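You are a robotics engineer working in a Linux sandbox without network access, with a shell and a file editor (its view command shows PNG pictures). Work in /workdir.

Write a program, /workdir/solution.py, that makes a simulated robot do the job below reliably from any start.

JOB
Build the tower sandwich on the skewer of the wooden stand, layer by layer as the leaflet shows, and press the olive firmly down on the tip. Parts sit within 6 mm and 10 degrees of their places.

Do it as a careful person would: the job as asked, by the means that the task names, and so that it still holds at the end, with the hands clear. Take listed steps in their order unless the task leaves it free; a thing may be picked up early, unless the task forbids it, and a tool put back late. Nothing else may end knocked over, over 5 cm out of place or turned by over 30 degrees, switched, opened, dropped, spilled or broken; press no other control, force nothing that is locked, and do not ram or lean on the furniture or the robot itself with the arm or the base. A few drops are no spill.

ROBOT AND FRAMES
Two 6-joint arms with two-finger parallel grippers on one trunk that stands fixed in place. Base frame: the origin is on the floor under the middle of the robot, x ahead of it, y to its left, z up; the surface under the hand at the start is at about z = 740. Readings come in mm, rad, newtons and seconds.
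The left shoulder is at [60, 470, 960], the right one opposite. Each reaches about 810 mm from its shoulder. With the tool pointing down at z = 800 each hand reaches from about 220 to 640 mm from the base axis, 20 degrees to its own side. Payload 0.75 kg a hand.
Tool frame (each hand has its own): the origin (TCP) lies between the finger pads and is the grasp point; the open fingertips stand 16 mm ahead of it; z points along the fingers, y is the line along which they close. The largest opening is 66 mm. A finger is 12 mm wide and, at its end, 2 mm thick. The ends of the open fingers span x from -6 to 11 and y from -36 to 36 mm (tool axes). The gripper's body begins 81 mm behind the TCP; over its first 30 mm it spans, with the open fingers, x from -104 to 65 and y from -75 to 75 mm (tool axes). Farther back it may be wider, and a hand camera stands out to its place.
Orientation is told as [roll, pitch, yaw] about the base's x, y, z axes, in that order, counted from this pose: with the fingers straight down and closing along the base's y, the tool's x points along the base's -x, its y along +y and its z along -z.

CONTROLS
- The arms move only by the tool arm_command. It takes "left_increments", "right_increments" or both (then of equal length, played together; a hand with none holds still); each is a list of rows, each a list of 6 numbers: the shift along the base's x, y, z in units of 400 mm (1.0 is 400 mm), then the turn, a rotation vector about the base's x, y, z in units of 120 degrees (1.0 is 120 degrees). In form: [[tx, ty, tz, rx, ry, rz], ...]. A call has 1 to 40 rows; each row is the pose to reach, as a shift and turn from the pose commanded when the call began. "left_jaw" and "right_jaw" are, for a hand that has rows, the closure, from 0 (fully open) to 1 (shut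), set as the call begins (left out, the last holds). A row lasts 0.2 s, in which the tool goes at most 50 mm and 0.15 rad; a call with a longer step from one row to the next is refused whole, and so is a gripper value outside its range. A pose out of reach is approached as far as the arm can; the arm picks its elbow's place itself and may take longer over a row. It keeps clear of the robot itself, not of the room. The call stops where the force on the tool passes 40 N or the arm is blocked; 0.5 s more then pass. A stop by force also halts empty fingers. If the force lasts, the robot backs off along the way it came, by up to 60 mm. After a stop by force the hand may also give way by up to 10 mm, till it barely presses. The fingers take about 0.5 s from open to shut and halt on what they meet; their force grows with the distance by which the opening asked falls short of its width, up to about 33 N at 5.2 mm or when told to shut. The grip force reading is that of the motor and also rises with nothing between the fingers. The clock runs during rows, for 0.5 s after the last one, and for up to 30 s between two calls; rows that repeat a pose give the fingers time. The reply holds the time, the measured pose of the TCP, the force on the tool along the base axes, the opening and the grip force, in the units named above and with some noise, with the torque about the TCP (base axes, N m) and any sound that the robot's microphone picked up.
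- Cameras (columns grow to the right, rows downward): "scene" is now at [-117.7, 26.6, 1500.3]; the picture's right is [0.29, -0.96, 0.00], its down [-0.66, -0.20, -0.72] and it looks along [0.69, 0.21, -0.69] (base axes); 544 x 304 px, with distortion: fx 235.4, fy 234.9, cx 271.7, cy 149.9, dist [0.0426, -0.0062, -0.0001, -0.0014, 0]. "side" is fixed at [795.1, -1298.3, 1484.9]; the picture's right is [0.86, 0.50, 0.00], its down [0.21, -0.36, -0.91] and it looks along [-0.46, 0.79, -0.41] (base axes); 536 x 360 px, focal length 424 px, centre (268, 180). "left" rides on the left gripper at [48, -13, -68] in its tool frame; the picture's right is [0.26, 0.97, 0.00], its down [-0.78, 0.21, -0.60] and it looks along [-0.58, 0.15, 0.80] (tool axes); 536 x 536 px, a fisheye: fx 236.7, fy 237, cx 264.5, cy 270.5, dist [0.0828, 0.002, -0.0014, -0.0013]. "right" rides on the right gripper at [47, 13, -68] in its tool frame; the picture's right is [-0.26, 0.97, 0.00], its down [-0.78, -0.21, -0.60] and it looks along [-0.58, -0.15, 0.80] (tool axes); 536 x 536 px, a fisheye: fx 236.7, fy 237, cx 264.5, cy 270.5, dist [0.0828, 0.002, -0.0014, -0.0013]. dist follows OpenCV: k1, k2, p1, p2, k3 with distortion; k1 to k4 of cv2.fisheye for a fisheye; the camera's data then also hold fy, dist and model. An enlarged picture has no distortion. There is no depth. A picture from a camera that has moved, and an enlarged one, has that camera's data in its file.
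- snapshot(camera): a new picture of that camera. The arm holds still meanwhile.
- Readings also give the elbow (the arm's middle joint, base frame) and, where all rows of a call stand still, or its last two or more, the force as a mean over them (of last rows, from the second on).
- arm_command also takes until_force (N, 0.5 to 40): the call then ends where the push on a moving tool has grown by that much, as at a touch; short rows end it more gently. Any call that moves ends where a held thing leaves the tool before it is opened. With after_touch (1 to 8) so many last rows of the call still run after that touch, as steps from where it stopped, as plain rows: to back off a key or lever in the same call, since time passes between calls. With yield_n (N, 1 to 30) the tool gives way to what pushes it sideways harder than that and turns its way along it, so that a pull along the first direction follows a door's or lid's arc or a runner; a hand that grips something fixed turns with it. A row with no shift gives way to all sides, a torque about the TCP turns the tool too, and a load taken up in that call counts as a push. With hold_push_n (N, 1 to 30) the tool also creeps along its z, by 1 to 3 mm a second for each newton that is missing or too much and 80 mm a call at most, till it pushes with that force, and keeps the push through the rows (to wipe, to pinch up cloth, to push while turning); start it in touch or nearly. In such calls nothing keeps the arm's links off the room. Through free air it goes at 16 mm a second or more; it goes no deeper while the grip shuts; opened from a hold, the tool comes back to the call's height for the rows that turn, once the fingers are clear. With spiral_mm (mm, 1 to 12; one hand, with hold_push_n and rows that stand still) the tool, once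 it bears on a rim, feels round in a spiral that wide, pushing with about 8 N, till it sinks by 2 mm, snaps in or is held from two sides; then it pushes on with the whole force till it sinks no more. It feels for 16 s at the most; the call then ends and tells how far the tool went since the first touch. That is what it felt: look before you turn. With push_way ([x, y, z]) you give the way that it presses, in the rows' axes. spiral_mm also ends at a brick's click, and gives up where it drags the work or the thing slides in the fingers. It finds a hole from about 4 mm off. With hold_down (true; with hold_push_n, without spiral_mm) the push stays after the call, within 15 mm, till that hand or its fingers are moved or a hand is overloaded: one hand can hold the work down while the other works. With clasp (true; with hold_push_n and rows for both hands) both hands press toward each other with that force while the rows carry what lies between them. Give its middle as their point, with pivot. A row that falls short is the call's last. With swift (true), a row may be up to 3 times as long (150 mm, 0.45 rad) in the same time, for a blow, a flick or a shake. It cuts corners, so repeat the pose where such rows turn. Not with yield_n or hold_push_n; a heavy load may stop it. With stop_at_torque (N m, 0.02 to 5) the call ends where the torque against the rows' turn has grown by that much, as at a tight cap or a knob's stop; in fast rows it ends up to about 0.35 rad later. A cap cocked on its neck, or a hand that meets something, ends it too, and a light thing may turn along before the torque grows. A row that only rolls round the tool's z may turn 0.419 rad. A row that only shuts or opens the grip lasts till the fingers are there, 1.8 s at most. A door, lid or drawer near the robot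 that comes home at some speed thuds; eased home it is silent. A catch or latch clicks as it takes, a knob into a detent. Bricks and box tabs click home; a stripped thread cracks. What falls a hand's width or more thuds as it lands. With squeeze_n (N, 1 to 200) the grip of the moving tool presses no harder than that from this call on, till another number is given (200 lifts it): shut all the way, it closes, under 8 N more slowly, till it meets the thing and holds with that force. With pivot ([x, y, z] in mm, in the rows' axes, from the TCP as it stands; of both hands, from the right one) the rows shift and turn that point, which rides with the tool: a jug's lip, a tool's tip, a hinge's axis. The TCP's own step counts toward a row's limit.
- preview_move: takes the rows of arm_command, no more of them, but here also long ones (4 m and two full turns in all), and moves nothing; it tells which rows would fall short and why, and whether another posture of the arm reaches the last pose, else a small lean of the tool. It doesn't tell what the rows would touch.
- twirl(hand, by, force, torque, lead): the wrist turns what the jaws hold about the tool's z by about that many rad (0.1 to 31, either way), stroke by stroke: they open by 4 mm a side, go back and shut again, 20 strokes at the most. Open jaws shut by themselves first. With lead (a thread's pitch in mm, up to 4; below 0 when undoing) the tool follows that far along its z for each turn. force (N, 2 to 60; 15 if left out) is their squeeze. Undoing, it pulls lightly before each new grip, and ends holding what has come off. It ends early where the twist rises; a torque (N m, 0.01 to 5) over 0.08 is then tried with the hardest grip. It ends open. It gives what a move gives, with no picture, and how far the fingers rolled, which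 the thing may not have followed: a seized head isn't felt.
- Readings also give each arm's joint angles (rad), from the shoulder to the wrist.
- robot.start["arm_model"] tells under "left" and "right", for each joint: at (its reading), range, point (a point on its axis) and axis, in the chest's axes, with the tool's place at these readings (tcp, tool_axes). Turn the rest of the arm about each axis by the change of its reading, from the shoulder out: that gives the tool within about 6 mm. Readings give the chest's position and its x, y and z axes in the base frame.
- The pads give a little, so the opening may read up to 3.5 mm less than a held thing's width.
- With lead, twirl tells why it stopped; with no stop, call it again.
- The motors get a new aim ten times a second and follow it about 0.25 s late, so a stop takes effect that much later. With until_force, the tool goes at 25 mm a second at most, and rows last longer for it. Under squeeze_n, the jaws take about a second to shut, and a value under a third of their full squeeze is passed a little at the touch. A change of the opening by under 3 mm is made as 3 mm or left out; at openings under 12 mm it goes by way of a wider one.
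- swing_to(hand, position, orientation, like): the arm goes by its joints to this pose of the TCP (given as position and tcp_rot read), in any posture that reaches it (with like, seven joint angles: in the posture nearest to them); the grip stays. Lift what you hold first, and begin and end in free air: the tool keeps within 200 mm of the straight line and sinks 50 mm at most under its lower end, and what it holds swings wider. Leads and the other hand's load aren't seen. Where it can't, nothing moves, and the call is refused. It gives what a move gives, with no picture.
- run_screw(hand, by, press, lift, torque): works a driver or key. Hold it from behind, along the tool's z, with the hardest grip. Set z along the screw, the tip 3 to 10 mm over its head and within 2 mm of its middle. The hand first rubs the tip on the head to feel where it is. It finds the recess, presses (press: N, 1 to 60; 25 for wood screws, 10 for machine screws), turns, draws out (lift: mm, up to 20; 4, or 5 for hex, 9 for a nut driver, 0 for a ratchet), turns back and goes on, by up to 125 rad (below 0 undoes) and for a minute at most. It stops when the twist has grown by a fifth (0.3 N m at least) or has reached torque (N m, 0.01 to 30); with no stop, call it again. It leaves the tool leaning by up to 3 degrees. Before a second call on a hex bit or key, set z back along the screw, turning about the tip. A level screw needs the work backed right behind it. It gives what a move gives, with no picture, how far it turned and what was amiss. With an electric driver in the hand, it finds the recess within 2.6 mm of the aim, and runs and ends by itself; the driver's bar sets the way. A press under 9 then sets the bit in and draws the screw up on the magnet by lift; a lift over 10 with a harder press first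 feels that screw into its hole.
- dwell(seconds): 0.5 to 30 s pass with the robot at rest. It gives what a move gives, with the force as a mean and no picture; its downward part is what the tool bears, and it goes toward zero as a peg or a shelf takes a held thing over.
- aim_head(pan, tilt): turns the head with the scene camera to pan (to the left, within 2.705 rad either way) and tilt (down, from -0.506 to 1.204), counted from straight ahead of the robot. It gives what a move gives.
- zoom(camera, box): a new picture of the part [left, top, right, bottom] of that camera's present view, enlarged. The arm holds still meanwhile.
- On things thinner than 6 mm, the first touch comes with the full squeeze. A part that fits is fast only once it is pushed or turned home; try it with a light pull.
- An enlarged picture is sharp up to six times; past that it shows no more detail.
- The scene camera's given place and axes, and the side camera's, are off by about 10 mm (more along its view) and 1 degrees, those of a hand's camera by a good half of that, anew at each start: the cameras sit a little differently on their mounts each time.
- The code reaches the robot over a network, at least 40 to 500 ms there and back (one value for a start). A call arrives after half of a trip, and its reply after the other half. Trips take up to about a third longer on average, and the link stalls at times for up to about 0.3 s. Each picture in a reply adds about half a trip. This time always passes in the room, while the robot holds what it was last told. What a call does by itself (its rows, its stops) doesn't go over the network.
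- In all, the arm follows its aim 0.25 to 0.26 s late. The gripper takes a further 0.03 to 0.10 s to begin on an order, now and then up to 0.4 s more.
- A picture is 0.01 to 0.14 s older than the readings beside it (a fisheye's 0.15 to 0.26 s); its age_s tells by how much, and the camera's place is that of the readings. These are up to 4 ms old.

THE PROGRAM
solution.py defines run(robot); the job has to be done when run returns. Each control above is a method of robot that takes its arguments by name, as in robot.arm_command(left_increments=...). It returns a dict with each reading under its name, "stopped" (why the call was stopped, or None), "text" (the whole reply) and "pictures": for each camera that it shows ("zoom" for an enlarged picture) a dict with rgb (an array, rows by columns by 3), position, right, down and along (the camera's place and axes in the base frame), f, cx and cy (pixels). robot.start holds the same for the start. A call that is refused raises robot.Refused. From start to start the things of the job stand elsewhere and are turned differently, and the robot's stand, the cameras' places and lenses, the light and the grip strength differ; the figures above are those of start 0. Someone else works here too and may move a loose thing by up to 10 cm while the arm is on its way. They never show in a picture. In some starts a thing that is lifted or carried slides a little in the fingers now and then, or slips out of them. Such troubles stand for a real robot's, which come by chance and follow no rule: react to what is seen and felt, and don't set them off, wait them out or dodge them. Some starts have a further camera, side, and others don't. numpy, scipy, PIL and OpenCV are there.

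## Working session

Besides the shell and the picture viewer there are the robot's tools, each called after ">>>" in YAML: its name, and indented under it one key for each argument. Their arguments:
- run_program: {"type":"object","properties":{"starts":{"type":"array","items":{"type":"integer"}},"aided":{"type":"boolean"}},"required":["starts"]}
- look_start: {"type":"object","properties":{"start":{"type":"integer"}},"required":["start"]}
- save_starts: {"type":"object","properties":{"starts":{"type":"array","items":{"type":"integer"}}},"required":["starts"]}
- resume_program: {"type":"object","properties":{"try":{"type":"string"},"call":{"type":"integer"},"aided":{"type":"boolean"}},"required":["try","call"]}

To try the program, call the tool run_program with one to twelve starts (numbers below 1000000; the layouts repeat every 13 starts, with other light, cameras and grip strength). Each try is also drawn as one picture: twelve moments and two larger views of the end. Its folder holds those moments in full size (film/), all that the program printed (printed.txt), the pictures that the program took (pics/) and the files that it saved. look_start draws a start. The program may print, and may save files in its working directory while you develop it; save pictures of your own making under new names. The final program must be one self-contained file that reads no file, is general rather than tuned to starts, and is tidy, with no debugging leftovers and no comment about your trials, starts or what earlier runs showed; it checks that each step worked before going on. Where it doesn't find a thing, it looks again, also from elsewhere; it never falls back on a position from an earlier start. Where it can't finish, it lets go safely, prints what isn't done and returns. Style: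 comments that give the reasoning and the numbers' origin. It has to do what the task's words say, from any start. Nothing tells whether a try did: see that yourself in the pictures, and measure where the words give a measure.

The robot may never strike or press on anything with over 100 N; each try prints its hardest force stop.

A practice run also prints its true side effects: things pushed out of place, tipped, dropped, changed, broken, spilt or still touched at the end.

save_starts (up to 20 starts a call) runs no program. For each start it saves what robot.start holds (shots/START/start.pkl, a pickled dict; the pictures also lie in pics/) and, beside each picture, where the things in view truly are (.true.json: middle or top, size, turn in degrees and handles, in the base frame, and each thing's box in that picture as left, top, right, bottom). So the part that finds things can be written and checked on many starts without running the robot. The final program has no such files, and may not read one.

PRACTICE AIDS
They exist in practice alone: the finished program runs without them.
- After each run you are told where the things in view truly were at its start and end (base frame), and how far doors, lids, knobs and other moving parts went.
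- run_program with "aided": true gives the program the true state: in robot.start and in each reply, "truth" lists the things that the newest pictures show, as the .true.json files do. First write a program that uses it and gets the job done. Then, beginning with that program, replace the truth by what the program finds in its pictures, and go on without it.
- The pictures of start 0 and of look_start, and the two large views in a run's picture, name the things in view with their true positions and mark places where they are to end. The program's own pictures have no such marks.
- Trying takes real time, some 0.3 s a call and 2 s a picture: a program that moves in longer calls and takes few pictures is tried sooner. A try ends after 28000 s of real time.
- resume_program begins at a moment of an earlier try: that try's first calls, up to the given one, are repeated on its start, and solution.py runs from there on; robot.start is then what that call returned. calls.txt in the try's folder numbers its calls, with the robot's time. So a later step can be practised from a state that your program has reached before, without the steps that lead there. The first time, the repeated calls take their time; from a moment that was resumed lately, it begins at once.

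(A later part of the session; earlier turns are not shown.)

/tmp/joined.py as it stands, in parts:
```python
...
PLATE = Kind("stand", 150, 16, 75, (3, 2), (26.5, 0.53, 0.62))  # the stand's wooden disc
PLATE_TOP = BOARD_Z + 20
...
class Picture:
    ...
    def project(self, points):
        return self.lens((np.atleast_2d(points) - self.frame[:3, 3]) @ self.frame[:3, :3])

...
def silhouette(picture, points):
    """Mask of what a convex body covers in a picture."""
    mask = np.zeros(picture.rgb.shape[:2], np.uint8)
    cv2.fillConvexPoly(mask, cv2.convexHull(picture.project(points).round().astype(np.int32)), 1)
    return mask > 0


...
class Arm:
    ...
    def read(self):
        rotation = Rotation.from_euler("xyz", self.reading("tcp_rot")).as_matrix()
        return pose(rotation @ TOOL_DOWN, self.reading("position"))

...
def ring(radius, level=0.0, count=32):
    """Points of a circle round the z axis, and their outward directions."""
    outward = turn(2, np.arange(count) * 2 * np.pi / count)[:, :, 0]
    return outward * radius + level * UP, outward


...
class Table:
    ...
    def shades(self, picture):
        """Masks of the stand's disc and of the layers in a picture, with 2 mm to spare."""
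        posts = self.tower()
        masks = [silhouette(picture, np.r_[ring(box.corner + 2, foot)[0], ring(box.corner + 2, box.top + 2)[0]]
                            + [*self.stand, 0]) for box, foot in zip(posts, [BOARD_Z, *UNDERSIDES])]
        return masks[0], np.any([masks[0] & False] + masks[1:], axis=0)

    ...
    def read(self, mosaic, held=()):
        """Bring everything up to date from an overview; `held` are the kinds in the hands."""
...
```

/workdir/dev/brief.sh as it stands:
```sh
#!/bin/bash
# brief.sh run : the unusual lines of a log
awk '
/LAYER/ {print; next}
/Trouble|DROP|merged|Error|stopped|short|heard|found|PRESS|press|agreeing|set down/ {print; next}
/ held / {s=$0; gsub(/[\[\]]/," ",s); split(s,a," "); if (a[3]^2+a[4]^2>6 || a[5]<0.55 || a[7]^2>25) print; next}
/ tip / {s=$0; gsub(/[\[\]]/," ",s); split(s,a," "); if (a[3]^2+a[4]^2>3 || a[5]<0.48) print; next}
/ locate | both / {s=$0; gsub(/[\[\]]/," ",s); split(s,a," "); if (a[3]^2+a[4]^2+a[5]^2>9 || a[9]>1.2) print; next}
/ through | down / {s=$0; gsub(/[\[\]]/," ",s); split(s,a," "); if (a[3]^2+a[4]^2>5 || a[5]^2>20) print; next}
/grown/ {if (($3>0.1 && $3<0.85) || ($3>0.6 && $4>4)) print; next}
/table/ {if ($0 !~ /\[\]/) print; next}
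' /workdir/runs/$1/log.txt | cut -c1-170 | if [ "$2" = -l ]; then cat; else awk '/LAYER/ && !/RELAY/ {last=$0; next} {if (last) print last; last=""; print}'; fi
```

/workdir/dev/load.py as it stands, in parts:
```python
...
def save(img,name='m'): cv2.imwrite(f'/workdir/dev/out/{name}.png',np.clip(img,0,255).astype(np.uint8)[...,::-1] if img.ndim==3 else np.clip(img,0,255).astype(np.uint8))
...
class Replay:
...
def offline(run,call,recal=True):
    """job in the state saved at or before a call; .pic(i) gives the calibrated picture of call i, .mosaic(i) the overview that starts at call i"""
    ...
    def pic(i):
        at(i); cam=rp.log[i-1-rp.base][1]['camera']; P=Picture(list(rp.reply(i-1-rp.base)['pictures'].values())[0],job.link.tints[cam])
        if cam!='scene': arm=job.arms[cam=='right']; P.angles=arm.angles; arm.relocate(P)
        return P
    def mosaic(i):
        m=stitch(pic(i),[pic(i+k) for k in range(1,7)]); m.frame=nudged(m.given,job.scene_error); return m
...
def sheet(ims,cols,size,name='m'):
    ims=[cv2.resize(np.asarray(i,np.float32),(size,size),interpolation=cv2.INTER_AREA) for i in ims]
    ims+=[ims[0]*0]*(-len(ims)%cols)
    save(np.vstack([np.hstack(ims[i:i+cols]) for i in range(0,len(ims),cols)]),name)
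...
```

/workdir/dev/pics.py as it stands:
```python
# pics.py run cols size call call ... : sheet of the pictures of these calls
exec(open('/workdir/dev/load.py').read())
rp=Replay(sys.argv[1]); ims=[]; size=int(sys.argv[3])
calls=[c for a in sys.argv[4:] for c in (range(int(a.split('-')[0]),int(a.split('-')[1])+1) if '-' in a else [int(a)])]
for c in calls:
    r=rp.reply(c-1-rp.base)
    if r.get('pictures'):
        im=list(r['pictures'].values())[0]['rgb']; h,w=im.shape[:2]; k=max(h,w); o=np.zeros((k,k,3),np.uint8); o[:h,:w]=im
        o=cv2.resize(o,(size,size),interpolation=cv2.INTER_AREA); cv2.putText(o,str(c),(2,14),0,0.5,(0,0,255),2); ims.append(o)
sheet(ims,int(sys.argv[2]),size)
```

```bash
cd /workdir && cat dev/parts/p1_geom.py dev/parts/p4_arm.py dev/parts/p5_calib.py
```

```text
# ---------------------------------------------------------------- geometry

UP = np.array([0.0, 0.0, 1.0])
TOOL_DOWN = np.diag([-1.0, 1.0, -1.0])  # the tool's axes at roll = pitch = yaw = 0


def turn(axis, angle):
    """Rotation matrix (or a stack of them) about coordinate axis 0, 1 or 2."""
    angle = np.asarray(angle, float)
    i, j = (axis + 1) % 3, (axis + 2) % 3
    matrix = np.zeros(angle.shape + (3, 3))
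    matrix[..., axis, axis] = 1
    matrix[..., i, i] = matrix[..., j, j] = np.cos(angle)
    matrix[..., j, i] = np.sin(angle)
    matrix[..., i, j] = -np.sin(angle)
    return matrix


def from_rotvec(vector):
    return cv2.Rodrigues(np.array(vector, float))[0]


def to_rotvec(matrix):
    return Rotation.from_matrix(matrix).as_rotvec()


def pose(rotation=np.eye(3), position=(0, 0, 0)):
    """4 x 4 pose (or a stack of them)."""
    result = np.zeros(np.shape(rotation)[:-2] + (4, 4))
    result[..., :3, :3], result[..., :3, 3], result[..., 3, 3] = rotation, position, 1
    return result


def shifted(frame, shift):
    return pose(frame[:3, :3], frame[:3, 3] + shift)


def nudged(frame, step):
    """The pose after a shift step[:3] and a turn step[3:] about its own origin."""
    return pose(from_rotvec(step[3:6]) @ frame[:3, :3], frame[:3, 3] + step[:3])


def gap(start, end):
    """The step for nudged() that leads from one pose to another."""
    return np.r_[end[:3, 3] - start[:3, 3], to_rotvec(end[:3, :3] @ start[:3, :3].T)]


def place(frame, points):
    """Points given in a frame (or a stack of frames), in the frame's parent."""
    return points @ np.swapaxes(frame[..., :3, :3], -1, -2) + frame[..., None, :3, 3]


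def unit(vectors):
    return vectors / np.linalg.norm(vectors, axis=-1, keepdims=True)


def angle_between(a, b):
    return np.arccos(np.clip(np.sum(unit(a) * unit(b), axis=-1), -1, 1))


def leaning(yaw, lean):
    """Tool axes with the fingers leaning from straight down toward the heading yaw."""
    return turn(2, yaw) @ turn(1, -lean) @ TOOL_DOWN


class Chain:
    """One arm's kinematics, with sizes and ranges taken from robot.start["arm_model"].

    Its own six angles: heading, upper arm's rise, elbow's bend, forearm's roll,
    wrist's bend, hand's roll. The last three axes meet, so the inverse is closed.
    """

    AXES = (2, 1, 1, 0, 1, 0)
    SENSE = np.array([1, -1, 1, 1, 1, 1])
    READINGS = [0, 1, 3, 4, 5, 6]  # the third of the seven readings is a fixed joint
    LINK_TO_TOOL = np.array([[0.0, 0, 1], [0, 1, 0], [-1, 0, 0]])

    def __init__(self, model, chest):
        points = np.array(model["point"])[[1, 3, 5]] + chest
        tcp = np.array(model["tcp"]) + chest
        self.shoulder = points[0]
        self.lengths = np.linalg.norm(np.diff(np.vstack([points, tcp]), axis=0), axis=1)
        at = np.array(model["at"])[self.READINGS]
        angles = self.inverse(pose(np.array(model["tool_axes"]).T, tcp))
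        given_axes = np.array(model["axis"])[self.READINGS]
        self.sign = np.sign(np.sum(self.links(angles)[2] * given_axes, axis=1))
        self.zero = angles - self.sign * at
        ranges = np.array(model["range"])[self.READINGS]
        self.low, self.high = np.sort(self.zero + self.sign * ranges.T, axis=0)

    def from_readings(self, readings):
        return self.zero + self.sign * np.array(readings)[self.READINGS]

    def links(self, angles):
        """Tool pose, a point on each joint's axis, and the axes; angles may be a stack."""
        rotation, point, points, axes = np.eye(3), self.shoulder, [], []
        reach = (0, self.lengths[0], self.lengths[1], 0, 0, self.lengths[2])
        for joint, axis in enumerate(self.AXES):
            rotation = rotation @ turn(axis, self.SENSE[joint] * angles[..., joint])
            axes.append(self.SENSE[joint] * rotation[..., axis])
            points.append(np.broadcast_to(point, axes[-1].shape))
            point = point + reach[joint] * rotation[..., 0]
        return pose(rotation @ self.LINK_TO_TOOL, point), np.stack(points, -2), np.stack(axes, -2)

    def forward(self, angles):
        return self.links(angles)[0]

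    def inverse(self, tool):
        """Elbow-up angles with the wrist bent downward; NaN where out of reach."""
        upper, fore, hand = self.lengths
        wrist = tool[..., :3, 3] - hand * tool[..., :3, 2] - self.shoulder
        span = np.linalg.norm(wrist, axis=-1)
        cosine = (span ** 2 - upper ** 2 - fore ** 2) / (2 * upper * fore)
        bend = np.arccos(np.where(np.abs(cosine) <= 1, cosine, np.nan))
        heading = np.arctan2(wrist[..., 1], wrist[..., 0])
        rise = (np.arcsin(wrist[..., 2] / span)
                + np.arctan2(fore * np.sin(bend), upper + fore * np.cos(bend)))
        forearm = turn(2, heading) @ turn(1, bend - rise)
        rest = np.swapaxes(forearm, -1, -2) @ tool[..., :3, :3] @ self.LINK_TO_TOOL.T
        return np.stack([heading, rise, bend, np.arctan2(rest[..., 1, 0], -rest[..., 2, 0]),
                         np.arccos(np.clip(rest[..., 0, 0], -1, 1)),
                         np.arctan2(rest[..., 0, 1], rest[..., 0, 2])], axis=-1)

    def levers(self, angles):
        """Lever (m) of the hand's weight about each joint, which makes it sag."""
        tool, points, axes = self.links(angles)
        middle = (tool[..., :3, 3] + points[..., 5, :]) / 2
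        return np.sum(axes * np.cross(middle[..., None, :] - points, -UP), axis=-1) / 1000


# ---------------------------------------------------------------- moving

WIDEST = 66  # the fingers' largest opening

# An obstacle: an upright prism from the floor to `top`, with rounded corners.
Box = namedtuple("Box", "x y yaw half_x half_y corner top")


def post(x, y, radius, top):
    return Box(x, y, 0, radius, radius, radius, top)


# What the arms refuse to enter of the robot's own body: its base plate and two pillars.
BODY = [Box(0, 0, 0, 200, 900, 0, 828), post(60, 470, 115, 1000), post(60, -470, 115, 1000)]


def box_around(piece):
    kind, top = piece.kind, piece.surface[:, 2].max()
    if piece.tilt > 0.15:
        reach = np.linalg.norm((piece.surface - piece.middle)[:, :2], axis=1).max()
        return post(*piece.middle[:2], reach, top)
    yaw = np.arctan2(piece.frame[1, 0], piece.frame[0, 0])
    return Box(*piece.middle[:2], yaw, kind.width / 2, kind.width / 2, kind.corner, top)


def sideways(boxes, points):
    """Level distance of each point from each box (last axis); negative inside."""
    x, y, yaw, half_x, half_y, corner, _ = np.array(boxes).T
    dx, dy = points[..., 0, None] - x, points[..., 1, None] - y
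    a = np.abs(dx * np.cos(yaw) + dy * np.sin(yaw)) - half_x + corner
    b = np.abs(dy * np.cos(yaw) - dx * np.sin(yaw)) - half_y + corner
    return np.hypot(np.maximum(a, 0), np.maximum(b, 0)) + np.minimum(np.maximum(a, b), 0) - corner


def clearance(boxes, centres, radii, table=True):
    """Least gap between a set of balls (or each of a stack of sets) and the boxes or table."""
    side, above = sideways(boxes, centres), centres[..., 2, None] - np.array(boxes)[:, 6]
    apart = np.where((side > 0) & (above > 0), np.hypot(side, above), np.maximum(side, above))
    floor = centres[..., 2] - TABLE_Z if table else np.inf
    return (np.minimum(apart.min(axis=-1), floor) - radii).min(axis=-1)


# The hand as the other hand's camera shows it, in the tool frame. A finger is a wedge; each
# section gives z, its span along x, and its span outward from the fingertip's inner face.
FINGER = [(14.7, -2.5, 8, 0, 2), (8, -5.5, 9.5, 0.7, 5.5), (0, -9, 11, 1.5, 9),
          (-12, -14, 13.5, 2.5, 15), (-30, -23, 18, 4, 24), (-50, -31, 28, 6, 29),
          (-68, -24, 20, 6, 29)]
# Balls (x, y, z, radius) of the left hand: rail, hand camera, wrist, and the block on its back.
PALM = ([(-3, y, -88, 24) for y in range(-57, 58, 19)] + [(53, -13, -82, 13), (30, -8, -85, 10)]
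        + [(-15, 0, -118, 30), (-15, 0, -155, 32), (0, 0, -195, 35)]
        + [(-55, 0, -122, 16)] + [(-90, y, -114, 23) for y in (-12, 0, 12)])


@cache
def hand_balls(sign, opening):
    """Balls (x, y, z, radius in the tool frame) that fill the hand; sign is +1 for the left."""
    balls = [(x, sign * y, z, radius) for x, y, z, radius in PALM]
    for z, back, front, inner, outer in FINGER:
        radius = (outer - inner) / 2
        balls += [(x, side * (opening / 2 + inner + radius), z, radius)
                  for x in (back + radius, front - radius) for side in (-1, 1)]
    return np.array(balls, float)


class Link:
    """The robot, its latest readings, and the sounds that it has heard."""

    def __init__(self, robot):
        self.robot, self.readings, self.sounds = robot, robot.start, ""
        self.tints = {name: tint_of(data["rgb"]) for name, data in robot.start["pictures"].items()}

    def command(self, name, **arguments):
        try:
            self.readings = getattr(self.robot, name)(**arguments)
        except self.robot.Refused as refusal:
            raise Trouble(f"the robot refused {name}: {refusal}") from refusal
        self.sounds += str(self.readings.get("heard", ""))
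        return self.readings["stopped"]

    def picture(self, camera, box=None):
        if box is None:
            data = self.robot.snapshot(camera=camera)["pictures"][camera]
        else:
            data = self.robot.zoom(camera=camera, box=[int(v) for v in box])["pictures"]["zoom"]
        return Picture(data, self.tints[camera])


class Arm:
    """One arm. Poses handed in and out are true ones, as far as the calibration knows."""

    # The unknown errors and their likely sizes: six joints' zeros, sag of the four loaded
    # joints (rad per m of lever), the place and tilt of the arm's foot, the camera's place and aim.
    SPREAD = np.array([0.02, 0.02, 0.02, 0.05, 0.05, 0.05, 0.005, 0.006, 0.01, 0.01,
                       1, 1, 2, 0.005, 0.005, 5, 5, 5, 0.012, 0.012, 0.012])
    LONGEST_ROW = np.array([49, 0.145])  # the robot allows 50 mm and 0.15 rad
    STRIDE = np.array([36, 0.12])  # per row, on long moves
    # By so much, at the least, friction lets each joint stay behind its aim.
    FRICTION = np.array([0.002, 0.016, 0.005, 0.002, 0.003, 0.002])

    def __init__(self, link, side):
        self.link, self.side, self.sign = link, side, 1 if side == "left" else -1
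        start = link.robot.start
        self.chain = Chain(start["arm_model"][side], np.array(start["chest position"]))
        self.errors = np.zeros(len(self.SPREAD))
        self.lead = np.zeros(6)  # how far each joint's aim is ahead of it
        self.lens = Picture(start["pictures"][side], link.tints[side])
        self.mount = np.linalg.inv(self.read) @ self.lens.given
        self.held = None  # the piece in the fingers, with its pose in the tool frame

    def reading(self, name):
        return self.link.readings[f"{self.side}_{name}"]

    @property
    def read(self):
        rotation = Rotation.from_euler("xyz", self.reading("tcp_rot")).as_matrix()
        return pose(rotation @ TOOL_DOWN, self.reading("position"))

    @property
    def angles(self):
        """The joints' own readings are coarser than the tool's, so they only tell the posture."""
        coarse, fine = self.chain.from_readings(self.reading("joint angles")), self.chain.inverse(self.read)
        return fine if np.abs(fine - coarse).max() < 0.05 else coarse

    @property
    def tool(self):
        return self.correction(self.angles, self.errors) @ self.read

    def joint_errors(self, angles, errors):
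        return errors[:6] + np.r_[0, errors[6:10], 0] * self.chain.levers(angles)

    def foot_error(self, errors):
        shoulder = self.chain.shoulder
        return pose(from_rotvec([*errors[13:15], 0]), shoulder + errors[10:13]) @ pose(position=-shoulder)

    @staticmethod
    def mount_error(errors):
        return pose(from_rotvec(errors[18:21]), errors[15:18])

    def correction(self, angles, errors):
        """Takes a pose that is read at these angles to the true one."""
        true = self.foot_error(errors) @ self.chain.forward(angles + self.joint_errors(angles, errors))
        return true @ np.linalg.inv(self.chain.forward(angles))

    @property
    def camera(self):
        """The hand camera's true pose in the tool frame."""
        return self.mount @ self.mount_error(self.errors)

    def angles_for(self, tool):
        """The angles to be read when the tool is truly at this pose (or stack of poses)."""
        true = self.chain.inverse(np.linalg.inv(self.foot_error(self.errors)) @ tool)
        return true - self.joint_errors(true - self.errors[:6], self.errors)

    def slack(self, angles):
        """How far the posture is from the joints' stops, a straight elbow and a straight wrist."""
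        low = np.maximum(self.chain.low + 0.03, [-1.9, 0, 0.38, -2.8, 0.2, -2.9])
        high = np.minimum(self.chain.high - 0.05, [1.9, 2.3, 2.6, 2.8, 2.1, 2.9])
        return np.nan_to_num(np.minimum(angles - low, high - angles), nan=-1).min(axis=-1)

    def clearance(self, boxes, angles, opening=None, table=True):
        """Least gap of hand and forearm from the boxes at these angles (or stack). With no
        opening given, the hand is taken as it is, with what it holds."""
        balls = hand_balls(self.sign, round(opening or self.reading("width")))
        if self.held and not opening:
            balls = np.vstack([balls, [*self.held.middle, 0.6 * self.held.kind.width]])
        tool, joints, _ = self.chain.links(angles + self.joint_errors(angles, self.errors))
        share = np.linspace(0, 1, 9)[:, None]
        forearm = joints[..., 2, None, :] * (1 - share) + joints[..., 4, None, :] * share
        centres = np.concatenate([place(tool, balls[:, :3]), forearm], axis=-2)
        centres = place(self.foot_error(self.errors), centres)
        return clearance(boxes, centres, np.r_[balls[:, 3], [45] * len(share)], table)

    def follow(self, path, rest=3, opening=None, **options):
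        """Move through these angles, a row each, then rest so that the soft joints settle.

        The rows are reckoned from where the tool has got to, which cancels its sag. A joint that
        turns back has its aim carried across the friction at once. Returns why it stopped, if so.
        """
        path = np.array([self.angles, *path])
        start, aims = self.chain.forward(path[0] + self.lead), []
        for before, after in zip(path, path[1:]):
            self.lead = np.clip(self.lead + 10 * (after - before), -self.FRICTION, self.FRICTION)
            last = aims[-1] if aims else start
            step = gap(last, self.chain.forward(after + self.lead))
            parts = int(np.max(np.linalg.norm(step.reshape(2, 3), axis=1) / self.LONGEST_ROW)) + 1
            aims += [nudged(last, step * (part + 1) / parts) for part in range(parts)]
        aims += [aims[-1] if aims else start] * rest
        if opening is not None:
            options[f"{self.side}_jaw"] = float(np.clip(1 - opening / WIDEST, 0, 1))
        while aims:
            steps = [gap(start, aim) for aim in aims[:40]]
            # A row's turn is told from the call's start, and must stay below half a circle.
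            count = next((i for i, s in enumerate(steps) if np.linalg.norm(s[3:]) > 2.9), 40)
            rows = np.array(steps[:count]) / ([400] * 3 + [np.radians(120)] * 3)
            stopped = self.link.command("arm_command", **options,
                                        **{f"{self.side}_increments": rows.tolist()})
            if stopped:
                return stopped
            start, aims = aims[len(rows) - 1], aims[len(rows):]
        return None

    def line(self, start, end, stride):
        """Angles along a straight line between two poses."""
        step = gap(start, end)
        size = max(np.linalg.norm(step[:3]) / stride, np.linalg.norm(step[3:]) / self.STRIDE[1])
        shares = np.linspace(0, 1, int(size) + 2)[1:]
        return self.angles_for(np.array([nudged(start, step * share) for share in shares]))

    def glide(self, target, stride=15, **options):
        """Go straight to a near pose."""
        path = self.line(self.tool, target, stride)
        if self.slack(path).min() < min(self.slack(self.angles), 0) - 0.1:
            raise Trouble(f"the {self.side} arm can't reach that far")
        self.arrive(target, self.follow(path, **options))

    def arrive(self, target, stopped):
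        """Check a move. The soft joints end up to 15 mm off; more than 30 means it fell short."""
        if stopped:
            raise Trouble(f"the {self.side} arm {stopped}")
        if np.linalg.norm(gap(target, self.tool)[:3]) > 30:
            raise Trouble(f"the {self.side} arm fell short of its aim")

    def settle(self, target, level=1.0, height=1.5, **options):
        """Go straight to a near pose, and correct what the joints' friction leaves over."""
        for _ in range(4):
            self.glide(target, **options)
            off = gap(target, self.tool)
            if np.linalg.norm(off[:2]) < level and abs(off[2]) < height:
                return
        if np.linalg.norm(off[:2]) > level + 2 or abs(off[2]) > height + 4:
            raise Trouble(f"the {self.side} arm doesn't get to its aim")

    def sweep(self, start, end, fineness=1):
        """Angles along an even move of all joints, a row's stride apart."""
        shares = np.linspace(0, 1, 9)[:, None]
        tools = self.chain.forward(start + (end - start) * shares)
        shift = np.linalg.norm(np.diff(tools[:, :3, 3], axis=0), axis=1).max()
        twist = np.linalg.norm(np.diff(tools[:, :3, :3], axis=0), axis=(1, 2)).max() / np.sqrt(2)
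        rows = max(8 * shift / self.STRIDE[0], 8 * twist / self.STRIDE[1],
                   np.abs(end - start).max() / 0.15)
        return start + (end - start) * np.linspace(0, 1, int(rows * fineness) + 2)[1:, None]

    def route(self, goal, boxes, margin):
        """Corner postures of a short way to the goal that keeps a margin from the boxes."""
        start = self.angles
        ends = self.clearance(boxes, np.array([start, goal]))
        body = min(self.clearance(BODY, np.array([start, goal]), table=False).min() - 1, 5)

        def cost(a, b):
            """A leg's length, and a fine for each mm by which it comes too near."""
            angles = self.sweep(a, b, 2)
            tips, room = self.chain.forward(angles)[:, :3, 3], self.clearance(boxes, angles)
            if room.min() < min(*ends, 8) - 3 or self.clearance(BODY, angles, table=False).min() < body:
                return np.inf
            # The ends may be closer to things than the margin, which builds up from there.
            needed = np.min([np.linalg.norm(tips - self.chain.forward(end)[:3, 3], axis=1) * 0.25
                             + there - 1 for end, there in zip((start, goal), ends)], axis=0)
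            return length(a, b) + max(np.max(np.minimum(needed, margin) - room), 0)

        def length(a, b):  # the weights tell roughly how far each joint moves the hand
            return np.linalg.norm((b - a) * [3, 3, 2, 0.5, 1, 0.3])

        def detours(angles):
            tool = self.chain.forward(angles)
            inward = np.r_[unit((self.chain.shoulder - tool[:3, 3])[:2]), 0]
            asides = [back * inward for back in (0, 60, 140, 240)] + [
                side * np.cross(UP, inward) for side in (-140, -60, 60, 140)]
            found = self.chain.inverse(np.array([
                shifted(tool, up * UP + aside) for up in (0, 40, 90, 160, 240, 340) for aside in asides]))
            return [(angles, 0)] + [(via, cost(angles, via)) for via in found[1:][self.slack(found[1:]) > 0]]

        firsts, lasts, best, way = detours(start), detours(goal), np.inf, None
        pairs = [(first + last + length(a, b), a, b) for a, first in firsts for b, last in lasts]
        for least, a, b in sorted(pairs, key=lambda pair: pair[0]):
            if least >= best:
                break
            total = least - length(a, b) + cost(a, b)
            if total < best:
                best, way = total, [start, a, b, goal]
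        if way is None:
            raise Trouble(f"the {self.side} arm finds no free way")
        return way

    def travel(self, target, boxes, margin=20, **options):
        """Go to a far pose, round the boxes."""
        goal = self.angles_for(target)
        if self.slack(goal) < -0.02:
            raise Trouble(f"the {self.side} arm can't reach that pose")
        for _ in range(3):
            way, path = self.route(goal, boxes, margin), []
            for a, b in zip(way, way[1:]):
                if a is not b:  # a repeated pose keeps the trailing arm from cutting the corner
                    path += path[-1:] + list(self.sweep(a, b))
            stopped = self.follow(path, **options)
            if stopped or np.linalg.norm(gap(target, self.tool)[:3]) < 30:
                break
            # A call ends at a row that is out of reach: draw the hand in a little and go on.
            self.follow([self.angles + [0, 0.1, 0.15, 0, 0, 0]], rest=0)
        self.arrive(target, stopped)

    def look(self, point=None, radius=0):
        """A picture from the hand; enlarged round a ball if one is given."""
        box = None
        if point is not None:
            self.lens.frame = self.tool @ self.camera
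            middle = self.lens.project(point)[0]
            half = 250 * np.arctan2(radius, np.linalg.norm(point - self.lens.frame[:3, 3]))
            half = np.clip(half, 45, 200)  # a box of 90 px is the sharp limit of six times
            middle = np.clip(middle, half, self.lens.size - half)
            box = np.r_[middle - half, middle + half]
        picture = self.link.picture(self.side, box)
        picture.angles = self.angles
        self.relocate(picture)
        return picture

    def relocate(self, picture):
        picture.frame = (self.correction(picture.angles, self.errors) @ picture.given
                         @ self.mount_error(self.errors))


# ---------------------------------------------------------------- calibration

SCENE_SPREAD = np.array([12, 12, 12, 0.02, 0.02, 0.02])  # the scene camera's likely error


def top_of(piece):
    return mouth_of(piece.kind, piece.frame, piece.middle + UP)


def viewpoints(arm, marks, boxes, count, draw, close=False):
    """Clear postures, as unlike each other as may be, from which many marks can be seen.

    Before the calibration the readings may be 30 mm off, so the hand stays high and plain.
    The `close` postures are like those in which it grips and threads.
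    """
    tries = 8000
    spots = np.c_[draw(260, 680, tries), draw(-430, 600, tries), draw(790, 1080, tries)]
    heading = np.arctan2(*(spots - arm.chain.shoulder).T[1::-1])
    if close:
        tools = pose(leaning(draw(-np.pi, np.pi, tries), draw(-1, -0.4, tries)), spots)
    else:
        tools = pose(leaning(heading + draw(-1.5, 1.5, tries), draw(-0.3, 0.85, tries)), spots)
    angles = arm.angles_for(tools)
    usable = arm.slack(angles) > 0.1
    tools, angles = tools[usable], angles[usable]
    in_tool = place(np.linalg.inv(tools), marks) - arm.mount[:3, 3]
    in_view = angle_between(in_tool, arm.mount[:3, 2]) < 0.95
    # The fingers hide what lies to the sides, ahead of the line to their tips.
    in_view &= (np.abs(in_tool[..., 1]) < 0.25 * np.linalg.norm(in_tool, axis=-1)) | (
        in_tool[..., 0] > -0.4 * in_tool[..., 2])
    seen = np.sum(in_view & (np.linalg.norm(in_tool, axis=-1) < 420), axis=1)
    room = np.concatenate([arm.clearance(boxes, part) for part in np.array_split(angles, 20)])
    seen[room < (30 if close else 60)] = 0
    seen[arm.clearance(BODY, angles, table=False) < 15] = 0
    good = np.flatnonzero(seen >= min(5, np.sort(seen)[-4 * count]))
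    features = np.c_[angles[good] * [1.5, 2, 2, 1, 1.5, 0.7], tools[good, 2, 3] / 150]
    chosen = [np.argmax(seen[good])]
    while len(chosen) < count:
        apart = np.linalg.norm(features[:, None] - features[chosen], axis=2)
        chosen.append(np.argmax(apart.min(axis=1)))
    tour, here = [], arm.angles
    while chosen:
        nearest = min(chosen, key=lambda i: np.abs(angles[good[i]] - here).sum())
        chosen.remove(nearest)
        tour.append(tools[good[nearest]])
        here = angles[good[nearest]]
    return tour


def match_holes(picture, blobs, pieces, marks, search):
    """Pairs (blob, mark). With `search`, the camera's aim may be far off and is found first."""
    if not blobs:
        return []
    rays = picture.rays(np.array([blob.hole for blob in blobs]))
    wanted = unit(marks - picture.frame[:3, 3])
    alike = np.array([[blob.colour_cost(piece.kind) < 12 for piece in pieces] for blob in blobs])
    turns, gate = [np.eye(3)], 0.012
    if search:
        near = alike & (angle_between(rays[:, None], wanted) < 0.25)
        turns += [from_rotvec(np.cross(rays[i], wanted[j])) for i, j in np.argwhere(near)]
        gate = 0.08
    tables = [np.where(alike, angle_between((rays @ r.T)[:, None], wanted), 9) for r in turns]
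    best = min(tables, key=lambda table: np.minimum(table.min(axis=1), gate).sum())
    return [(blobs[i], j) for i, j in enumerate(best.argmin(axis=1))
            if best[i, j] < gate and best[:, j].argmin() == i]


def calibrate(arms, views, mosaic, pieces):
    """Fit the arms' errors so that all pictures agree on where the pieces' holes are.

    `views` holds each arm's pictures. Returns the scene camera's error, and for each arm
    how many sightings agree with the result.
    """
    first_marks = np.array([top_of(piece) for piece in pieces])
    level = np.array([piece.tilt < 0.05 for piece in pieces])
    scene_rays = mosaic.bearings(np.array([piece.blob.hole for piece in pieces]))
    holes = {id(p): [b for b in find_blobs(p, least=110) if b.area < 16000 and b.hole is not None
                     and p.shows(b.hole[None], 15)[0]] for group in views for p in group}
    spread = np.r_[Arm.SPREAD, Arm.SPREAD, SCENE_SPREAD, [20, 20, 8] * len(pieces)]
    size = len(Arm.SPREAD)

    def unpack(x):
        x = x * spread
        return (x[:2 * size].reshape(2, size), x[2 * size:2 * size + 6],
                first_marks + x[2 * size + 6:].reshape(-1, 3))

    def misses(x):
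        errors, scene, marks = unpack(x)
        # A hole's middle is found to a quarter of a fisheye's pixel, or 1 mrad, and to 0.2 mm.
        groups = []
        for arm, own, (angles, given, number, mark, rays) in zip(arms, errors, sightings):
            frames = (arm.correction(angles, own) @ given @ arm.mount_error(own))[number]
            local = np.einsum("ni,nij->nj", marks[mark] - frames[:, :3, 3], frames[:, :3, :3])
            noise = np.hypot(0.001, 0.2 / np.linalg.norm(local, axis=1, keepdims=True))
            groups.append((unit(local) - rays) / noise)
        frame = nudged(mosaic.given, scene)
        groups.append((unit((marks - frame[:3, 3]) @ frame[:3, :3]) - scene_rays) / 0.0005)
        # Level pieces lie on the board or the table, whose heights are known. That binds them
        # only loosely at first, as the overview may have taken the one for the other.
        return groups + [(marks - first_marks)[level, 2:] / (3 if search else 0.4)]

    def residuals(x, trust):
        return np.concatenate([(m * t).ravel() for m, t in zip(misses(x), trust)] + [x])

    x = np.zeros(len(spread))
    for search, scales in ((True, (60, 30, 12)), (True, (20, 8, 4)), (False, (6, 3)),
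                           (False, (3, 2.5, 2.5))):
        sightings = []
        for group in views:
            rows = [(number, mark, picture.bearings(blob.hole)[0])
                    for number, picture in enumerate(group) for blob, mark in
                    match_holes(picture, holes[id(picture)], pieces, unpack(x)[2], search)]
            if len(rows) < 10:
                return np.zeros(6), [0, 0]
            sightings.append((np.array([p.angles for p in group]),
                              np.array([p.given for p in group]), *map(np.array, zip(*rows))))
        for scale in scales:
            trust = [1 / (1 + np.sum(m ** 2, axis=1, keepdims=True) / scale ** 2)
                     for m in misses(x)]
            trust = [t * min(1, 4 / scale) for t in trust]
            x = least_squares(residuals, x, args=(trust,), max_nfev=3).x
        for arm, errors, group in zip(arms, unpack(x)[0], views):
            arm.errors = errors
            for picture in group:
                arm.relocate(picture)
    global DEV; DEV = (unpack(x), misses(x), sightings)  # DEV
    return unpack(x)[1], [np.sum(np.linalg.norm(m, axis=1) < 3) for m in misses(x)[:2]]
```

```bash
cd /workdir && cat > dev/t40.py <<'E'
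exec(open('/workdir/dev/load.py').read())
job=offline('022_start16',841)
m=job.mosaic(835); save(m.rgb,'a')
job=offline('022_start24',650)
print([ (i,job.rp.log[i-1][0]) for i in range(636,660)])
E
python3 dev/t40.py; tail -5 runs/022_start16/printed.txt; dev/brief.sh 022_start24 | sed -n '/639 DROP/,+8p'; dev/brief.sh 022_start17 | tail -22
```

```text
[(636, 'arm_command'), (637, 'arm_command'), (638, 'zoom'), (639, 'arm_command'), (640, 'arm_command'), (641, 'arm_command'), (642, 'arm_command'), (643, 'arm_command'), (644, 'snapshot'), (645, 'zoom'), (646, 'zoom'), (647, 'zoom'), (648, 'zoom'), (649, 'zoom'), (650, 'zoom'), (651, 'arm_command'), (652, 'snapshot'), (653, 'arm_command'), (654, 'snapshot'), (655, 'arm_command'), (656, 'snapshot'), (657, 'arm_command'), (658, 'arm_command'), (659, 'snapshot')]
Layer 19: no olive lies where it can be gripped.
Layer 19: no olive lies where it can be gripped.
Layer 19: no olive lies where it can be gripped.
Not done: olive, pressing the olive down.
real 1885 s {'arm_command': 1260, 'aim_head': 1, 'dwell': 0, 'snapshot': 210, 'zoom': 224} cpu 185 MB 752
 639 DROP cucumber [ 364.36   67.37 1017.67]
 640   [heard: thud, thud]
 641 <run_path>.Trouble: the right arm stopped: dropped on purpose < advance:1973 thread:1888 aim:1877 glide:866 arrive:871
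 650   grown? 0.21 27.2 [36.43  0.53  0.81]
 650 table 13 [405.5   58.66] 2.7 5 ['cucumber']
 690 <run_path>.Trouble: no cucumber lies where it can be gripped < advance:1967 choose:1752
 697   grown? 0.21 27.0 [36.63  0.53  0.81]
 697 table 13 [405.49  58.65] 2.7 5 ['cucumber']
 738 <run_path>.Trouble: no cucumber lies where it can be gripped < advance:1967 choose:1752
 711 DROP frankfurter [254.73  55.88 842.86]
 713 <run_path>.Trouble: the left arm stopped: dropped on purpose < advance:1973 thread:1888 aim:1872 travel:951 arrive:871
 721   found frankfurter at (265, 69, 748) tilt 0.00
 778 LAYER 18 cherry tomato at (370, -186, 763) tilt 0.00 right lean -0.7 cost 0.0 heading -20 
 787 DROP cherry tomato [400.32 -89.65 862.55]
 788   [heard: thud]
 789 <run_path>.Trouble: the right arm stopped: dropped on purpose < advance:1973 thread:1888 aim:1872 travel:951 arrive:871
 797   found cherry tomato at (391, -101, 765) tilt 1.57
 797 LAYER 18 cherry tomato at (391, -101, 765) tilt 1.57 right lean -0.7 cost 0.0 heading 77 
 807   tip [ 0.35 -0.55] 0.46 heading -148 cost 0.0
 827 LAYER 19 olive at (548, 25, 765) tilt 0.00 right lean -0.75 cost 2.0 heading -101 
 839 DROP olive [513.62  12.69 992.03]
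 840   [heard: thud]
 841 <run_path>.Trouble: the right arm stopped: dropped on purpose < advance:1973 thread:1888 aim:1872 travel:951 arrive:871
 849   found olive at (598, -6, 762) tilt 1.57
 849 <run_path>.Trouble: no olive lies where it can be gripped < advance:1967 choose:1752
 856 <run_path>.Trouble: no olive lies where it can be gripped < advance:1967 choose:1752
 863 <run_path>.Trouble: no olive lies where it can be gripped < advance:1967 choose:1752
 870 <run_path>.Trouble: no olive lies where it can be gripped < advance:1967 choose:1752
 877 <run_path>.Trouble: no olive lies where it can be gripped < advance:1967 choose:1752
 884 <run_path>.Trouble: no olive lies where it can be gripped < advance:1967 choose:1752
 891 <run_path>.Trouble: no olive lies where it can be gripped < advance:1967 choose:1752
```

View /workdir/dev/out/a.png

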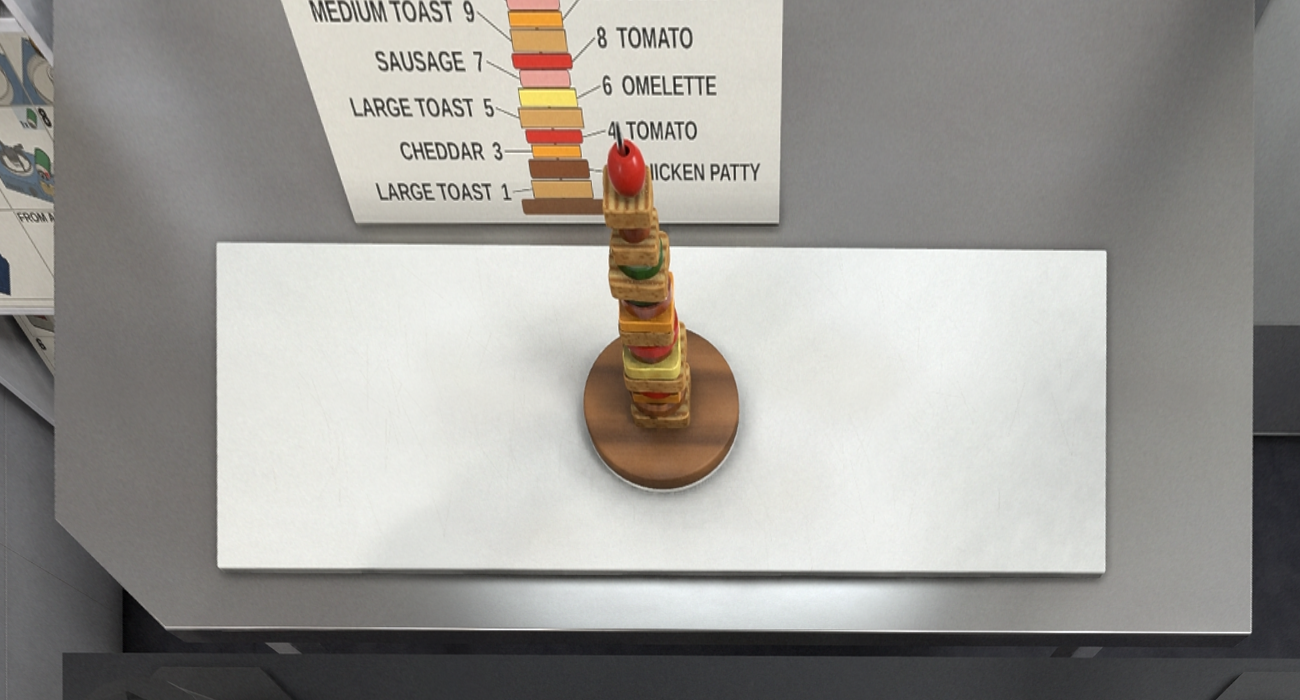

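View /workdir/runs/022_start16/film.png

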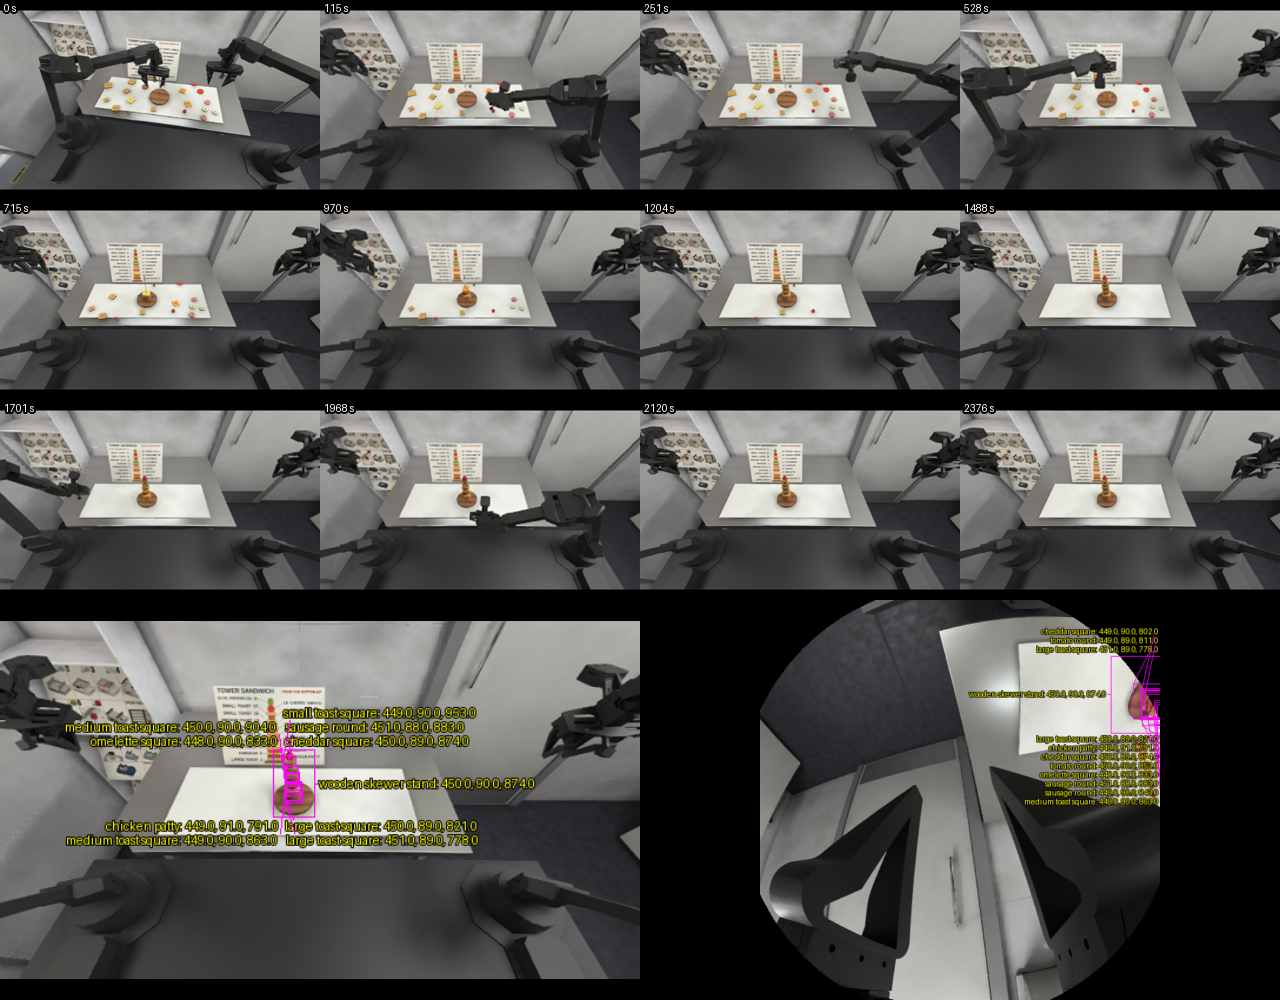

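```bash
cd /workdir && python3 dev/pics.py 022_start16 5 300 842-882
```

```text
(no output)
```

View /workdir/dev/out/m.png

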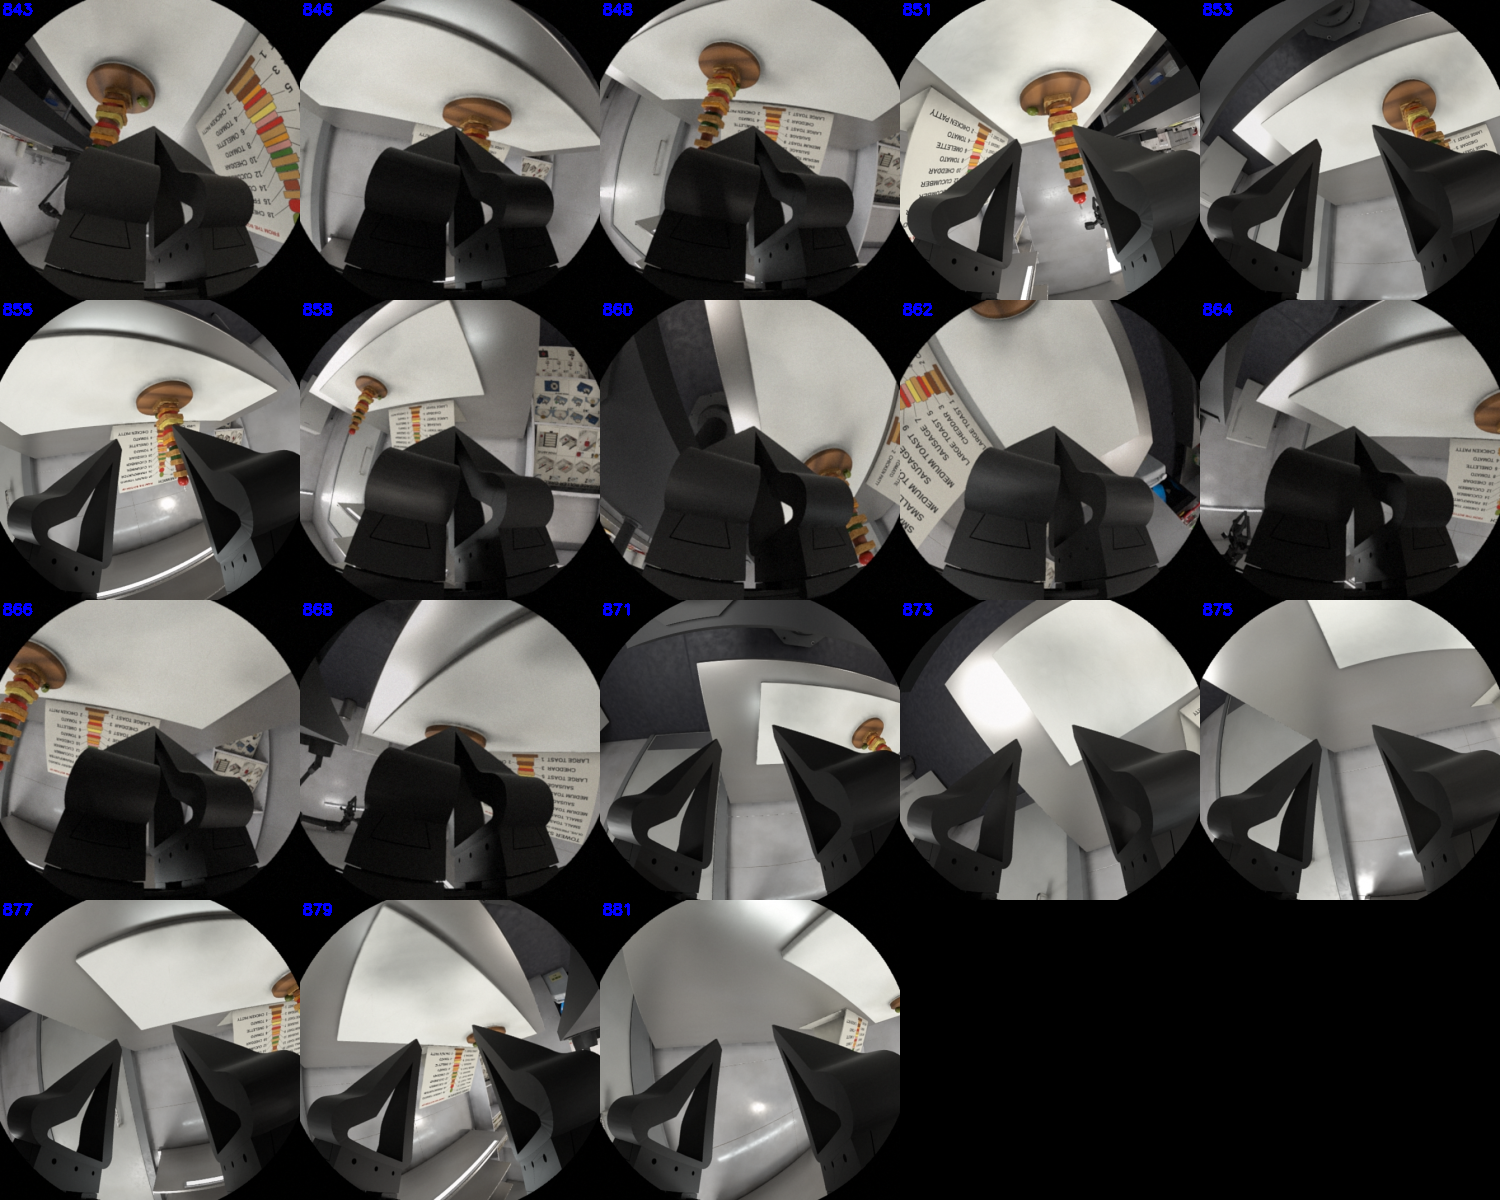

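```bash
cd /workdir && cat > dev/t41.py <<'E'
exec(open('/workdir/dev/load.py').read())
job=offline('022_start16',841); t=job.table
ims=[]
for c in (843,846,848,851,853,855,860,866):
    p=job.pic(c); disc,layers=t.shades(p)
    top=silhouette(p,ring(PLATE.width/2-4)[0]+[*t.stand,PLATE_TOP])
    wood=top&~layers&p.vivid
    sh=np.log(p.smooth+20); d=sh-np.median(sh[wood],axis=0)
    chroma=np.linalg.norm(d-d.mean(axis=2,keepdims=True),axis=2); br=d.mean(axis=2)
    print(c,wood.sum(),np.percentile(chroma[wood],[50,90,97,99]),np.percentile(br[wood],[3,50,97,99]))
    m=p.project(np.r_[t.stand,PLATE_TOP])[0].astype(int); 
    def crop(a): return np.pad(a,((90,90),(90,90),(0,0)))[m[1]:m[1]+180,m[0]:m[0]+180]
    v=np.dstack([chroma*1000,np.maximum(br,0)*500,layers*100])*(disc|layers)[...,None]
    ims+=[crop(p.rgb),crop(v)]
sheet(ims,4,360)
E
python3 dev/t41.py
```

```text
843 3229 [0.04 0.14 0.28 0.3 ] [-0.44 -0.    0.28  0.33]
846 2427 [0.02 0.05 0.08 0.14] [-0.22  0.    0.14  0.17]
848 3356 [0.03 0.07 0.09 0.14] [-0.25  0.    0.17  0.2 ]
851 3315 [0.03 0.09 0.27 0.32] [-0.51 -0.    0.16  0.18]
853 3204 [0.03 0.06 0.08 0.09] [-0.23  0.    0.18  0.21]
855 2072 [0.02 0.04 0.08 0.15] [-0.22  0.    0.15  0.18]
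860 1757 [0.04 0.1  0.22 0.26] [-0.45  0.    0.19  0.21]
866 2273 [0.03 0.08 0.17 0.24] [-0.6   0.    0.22  0.29]
```

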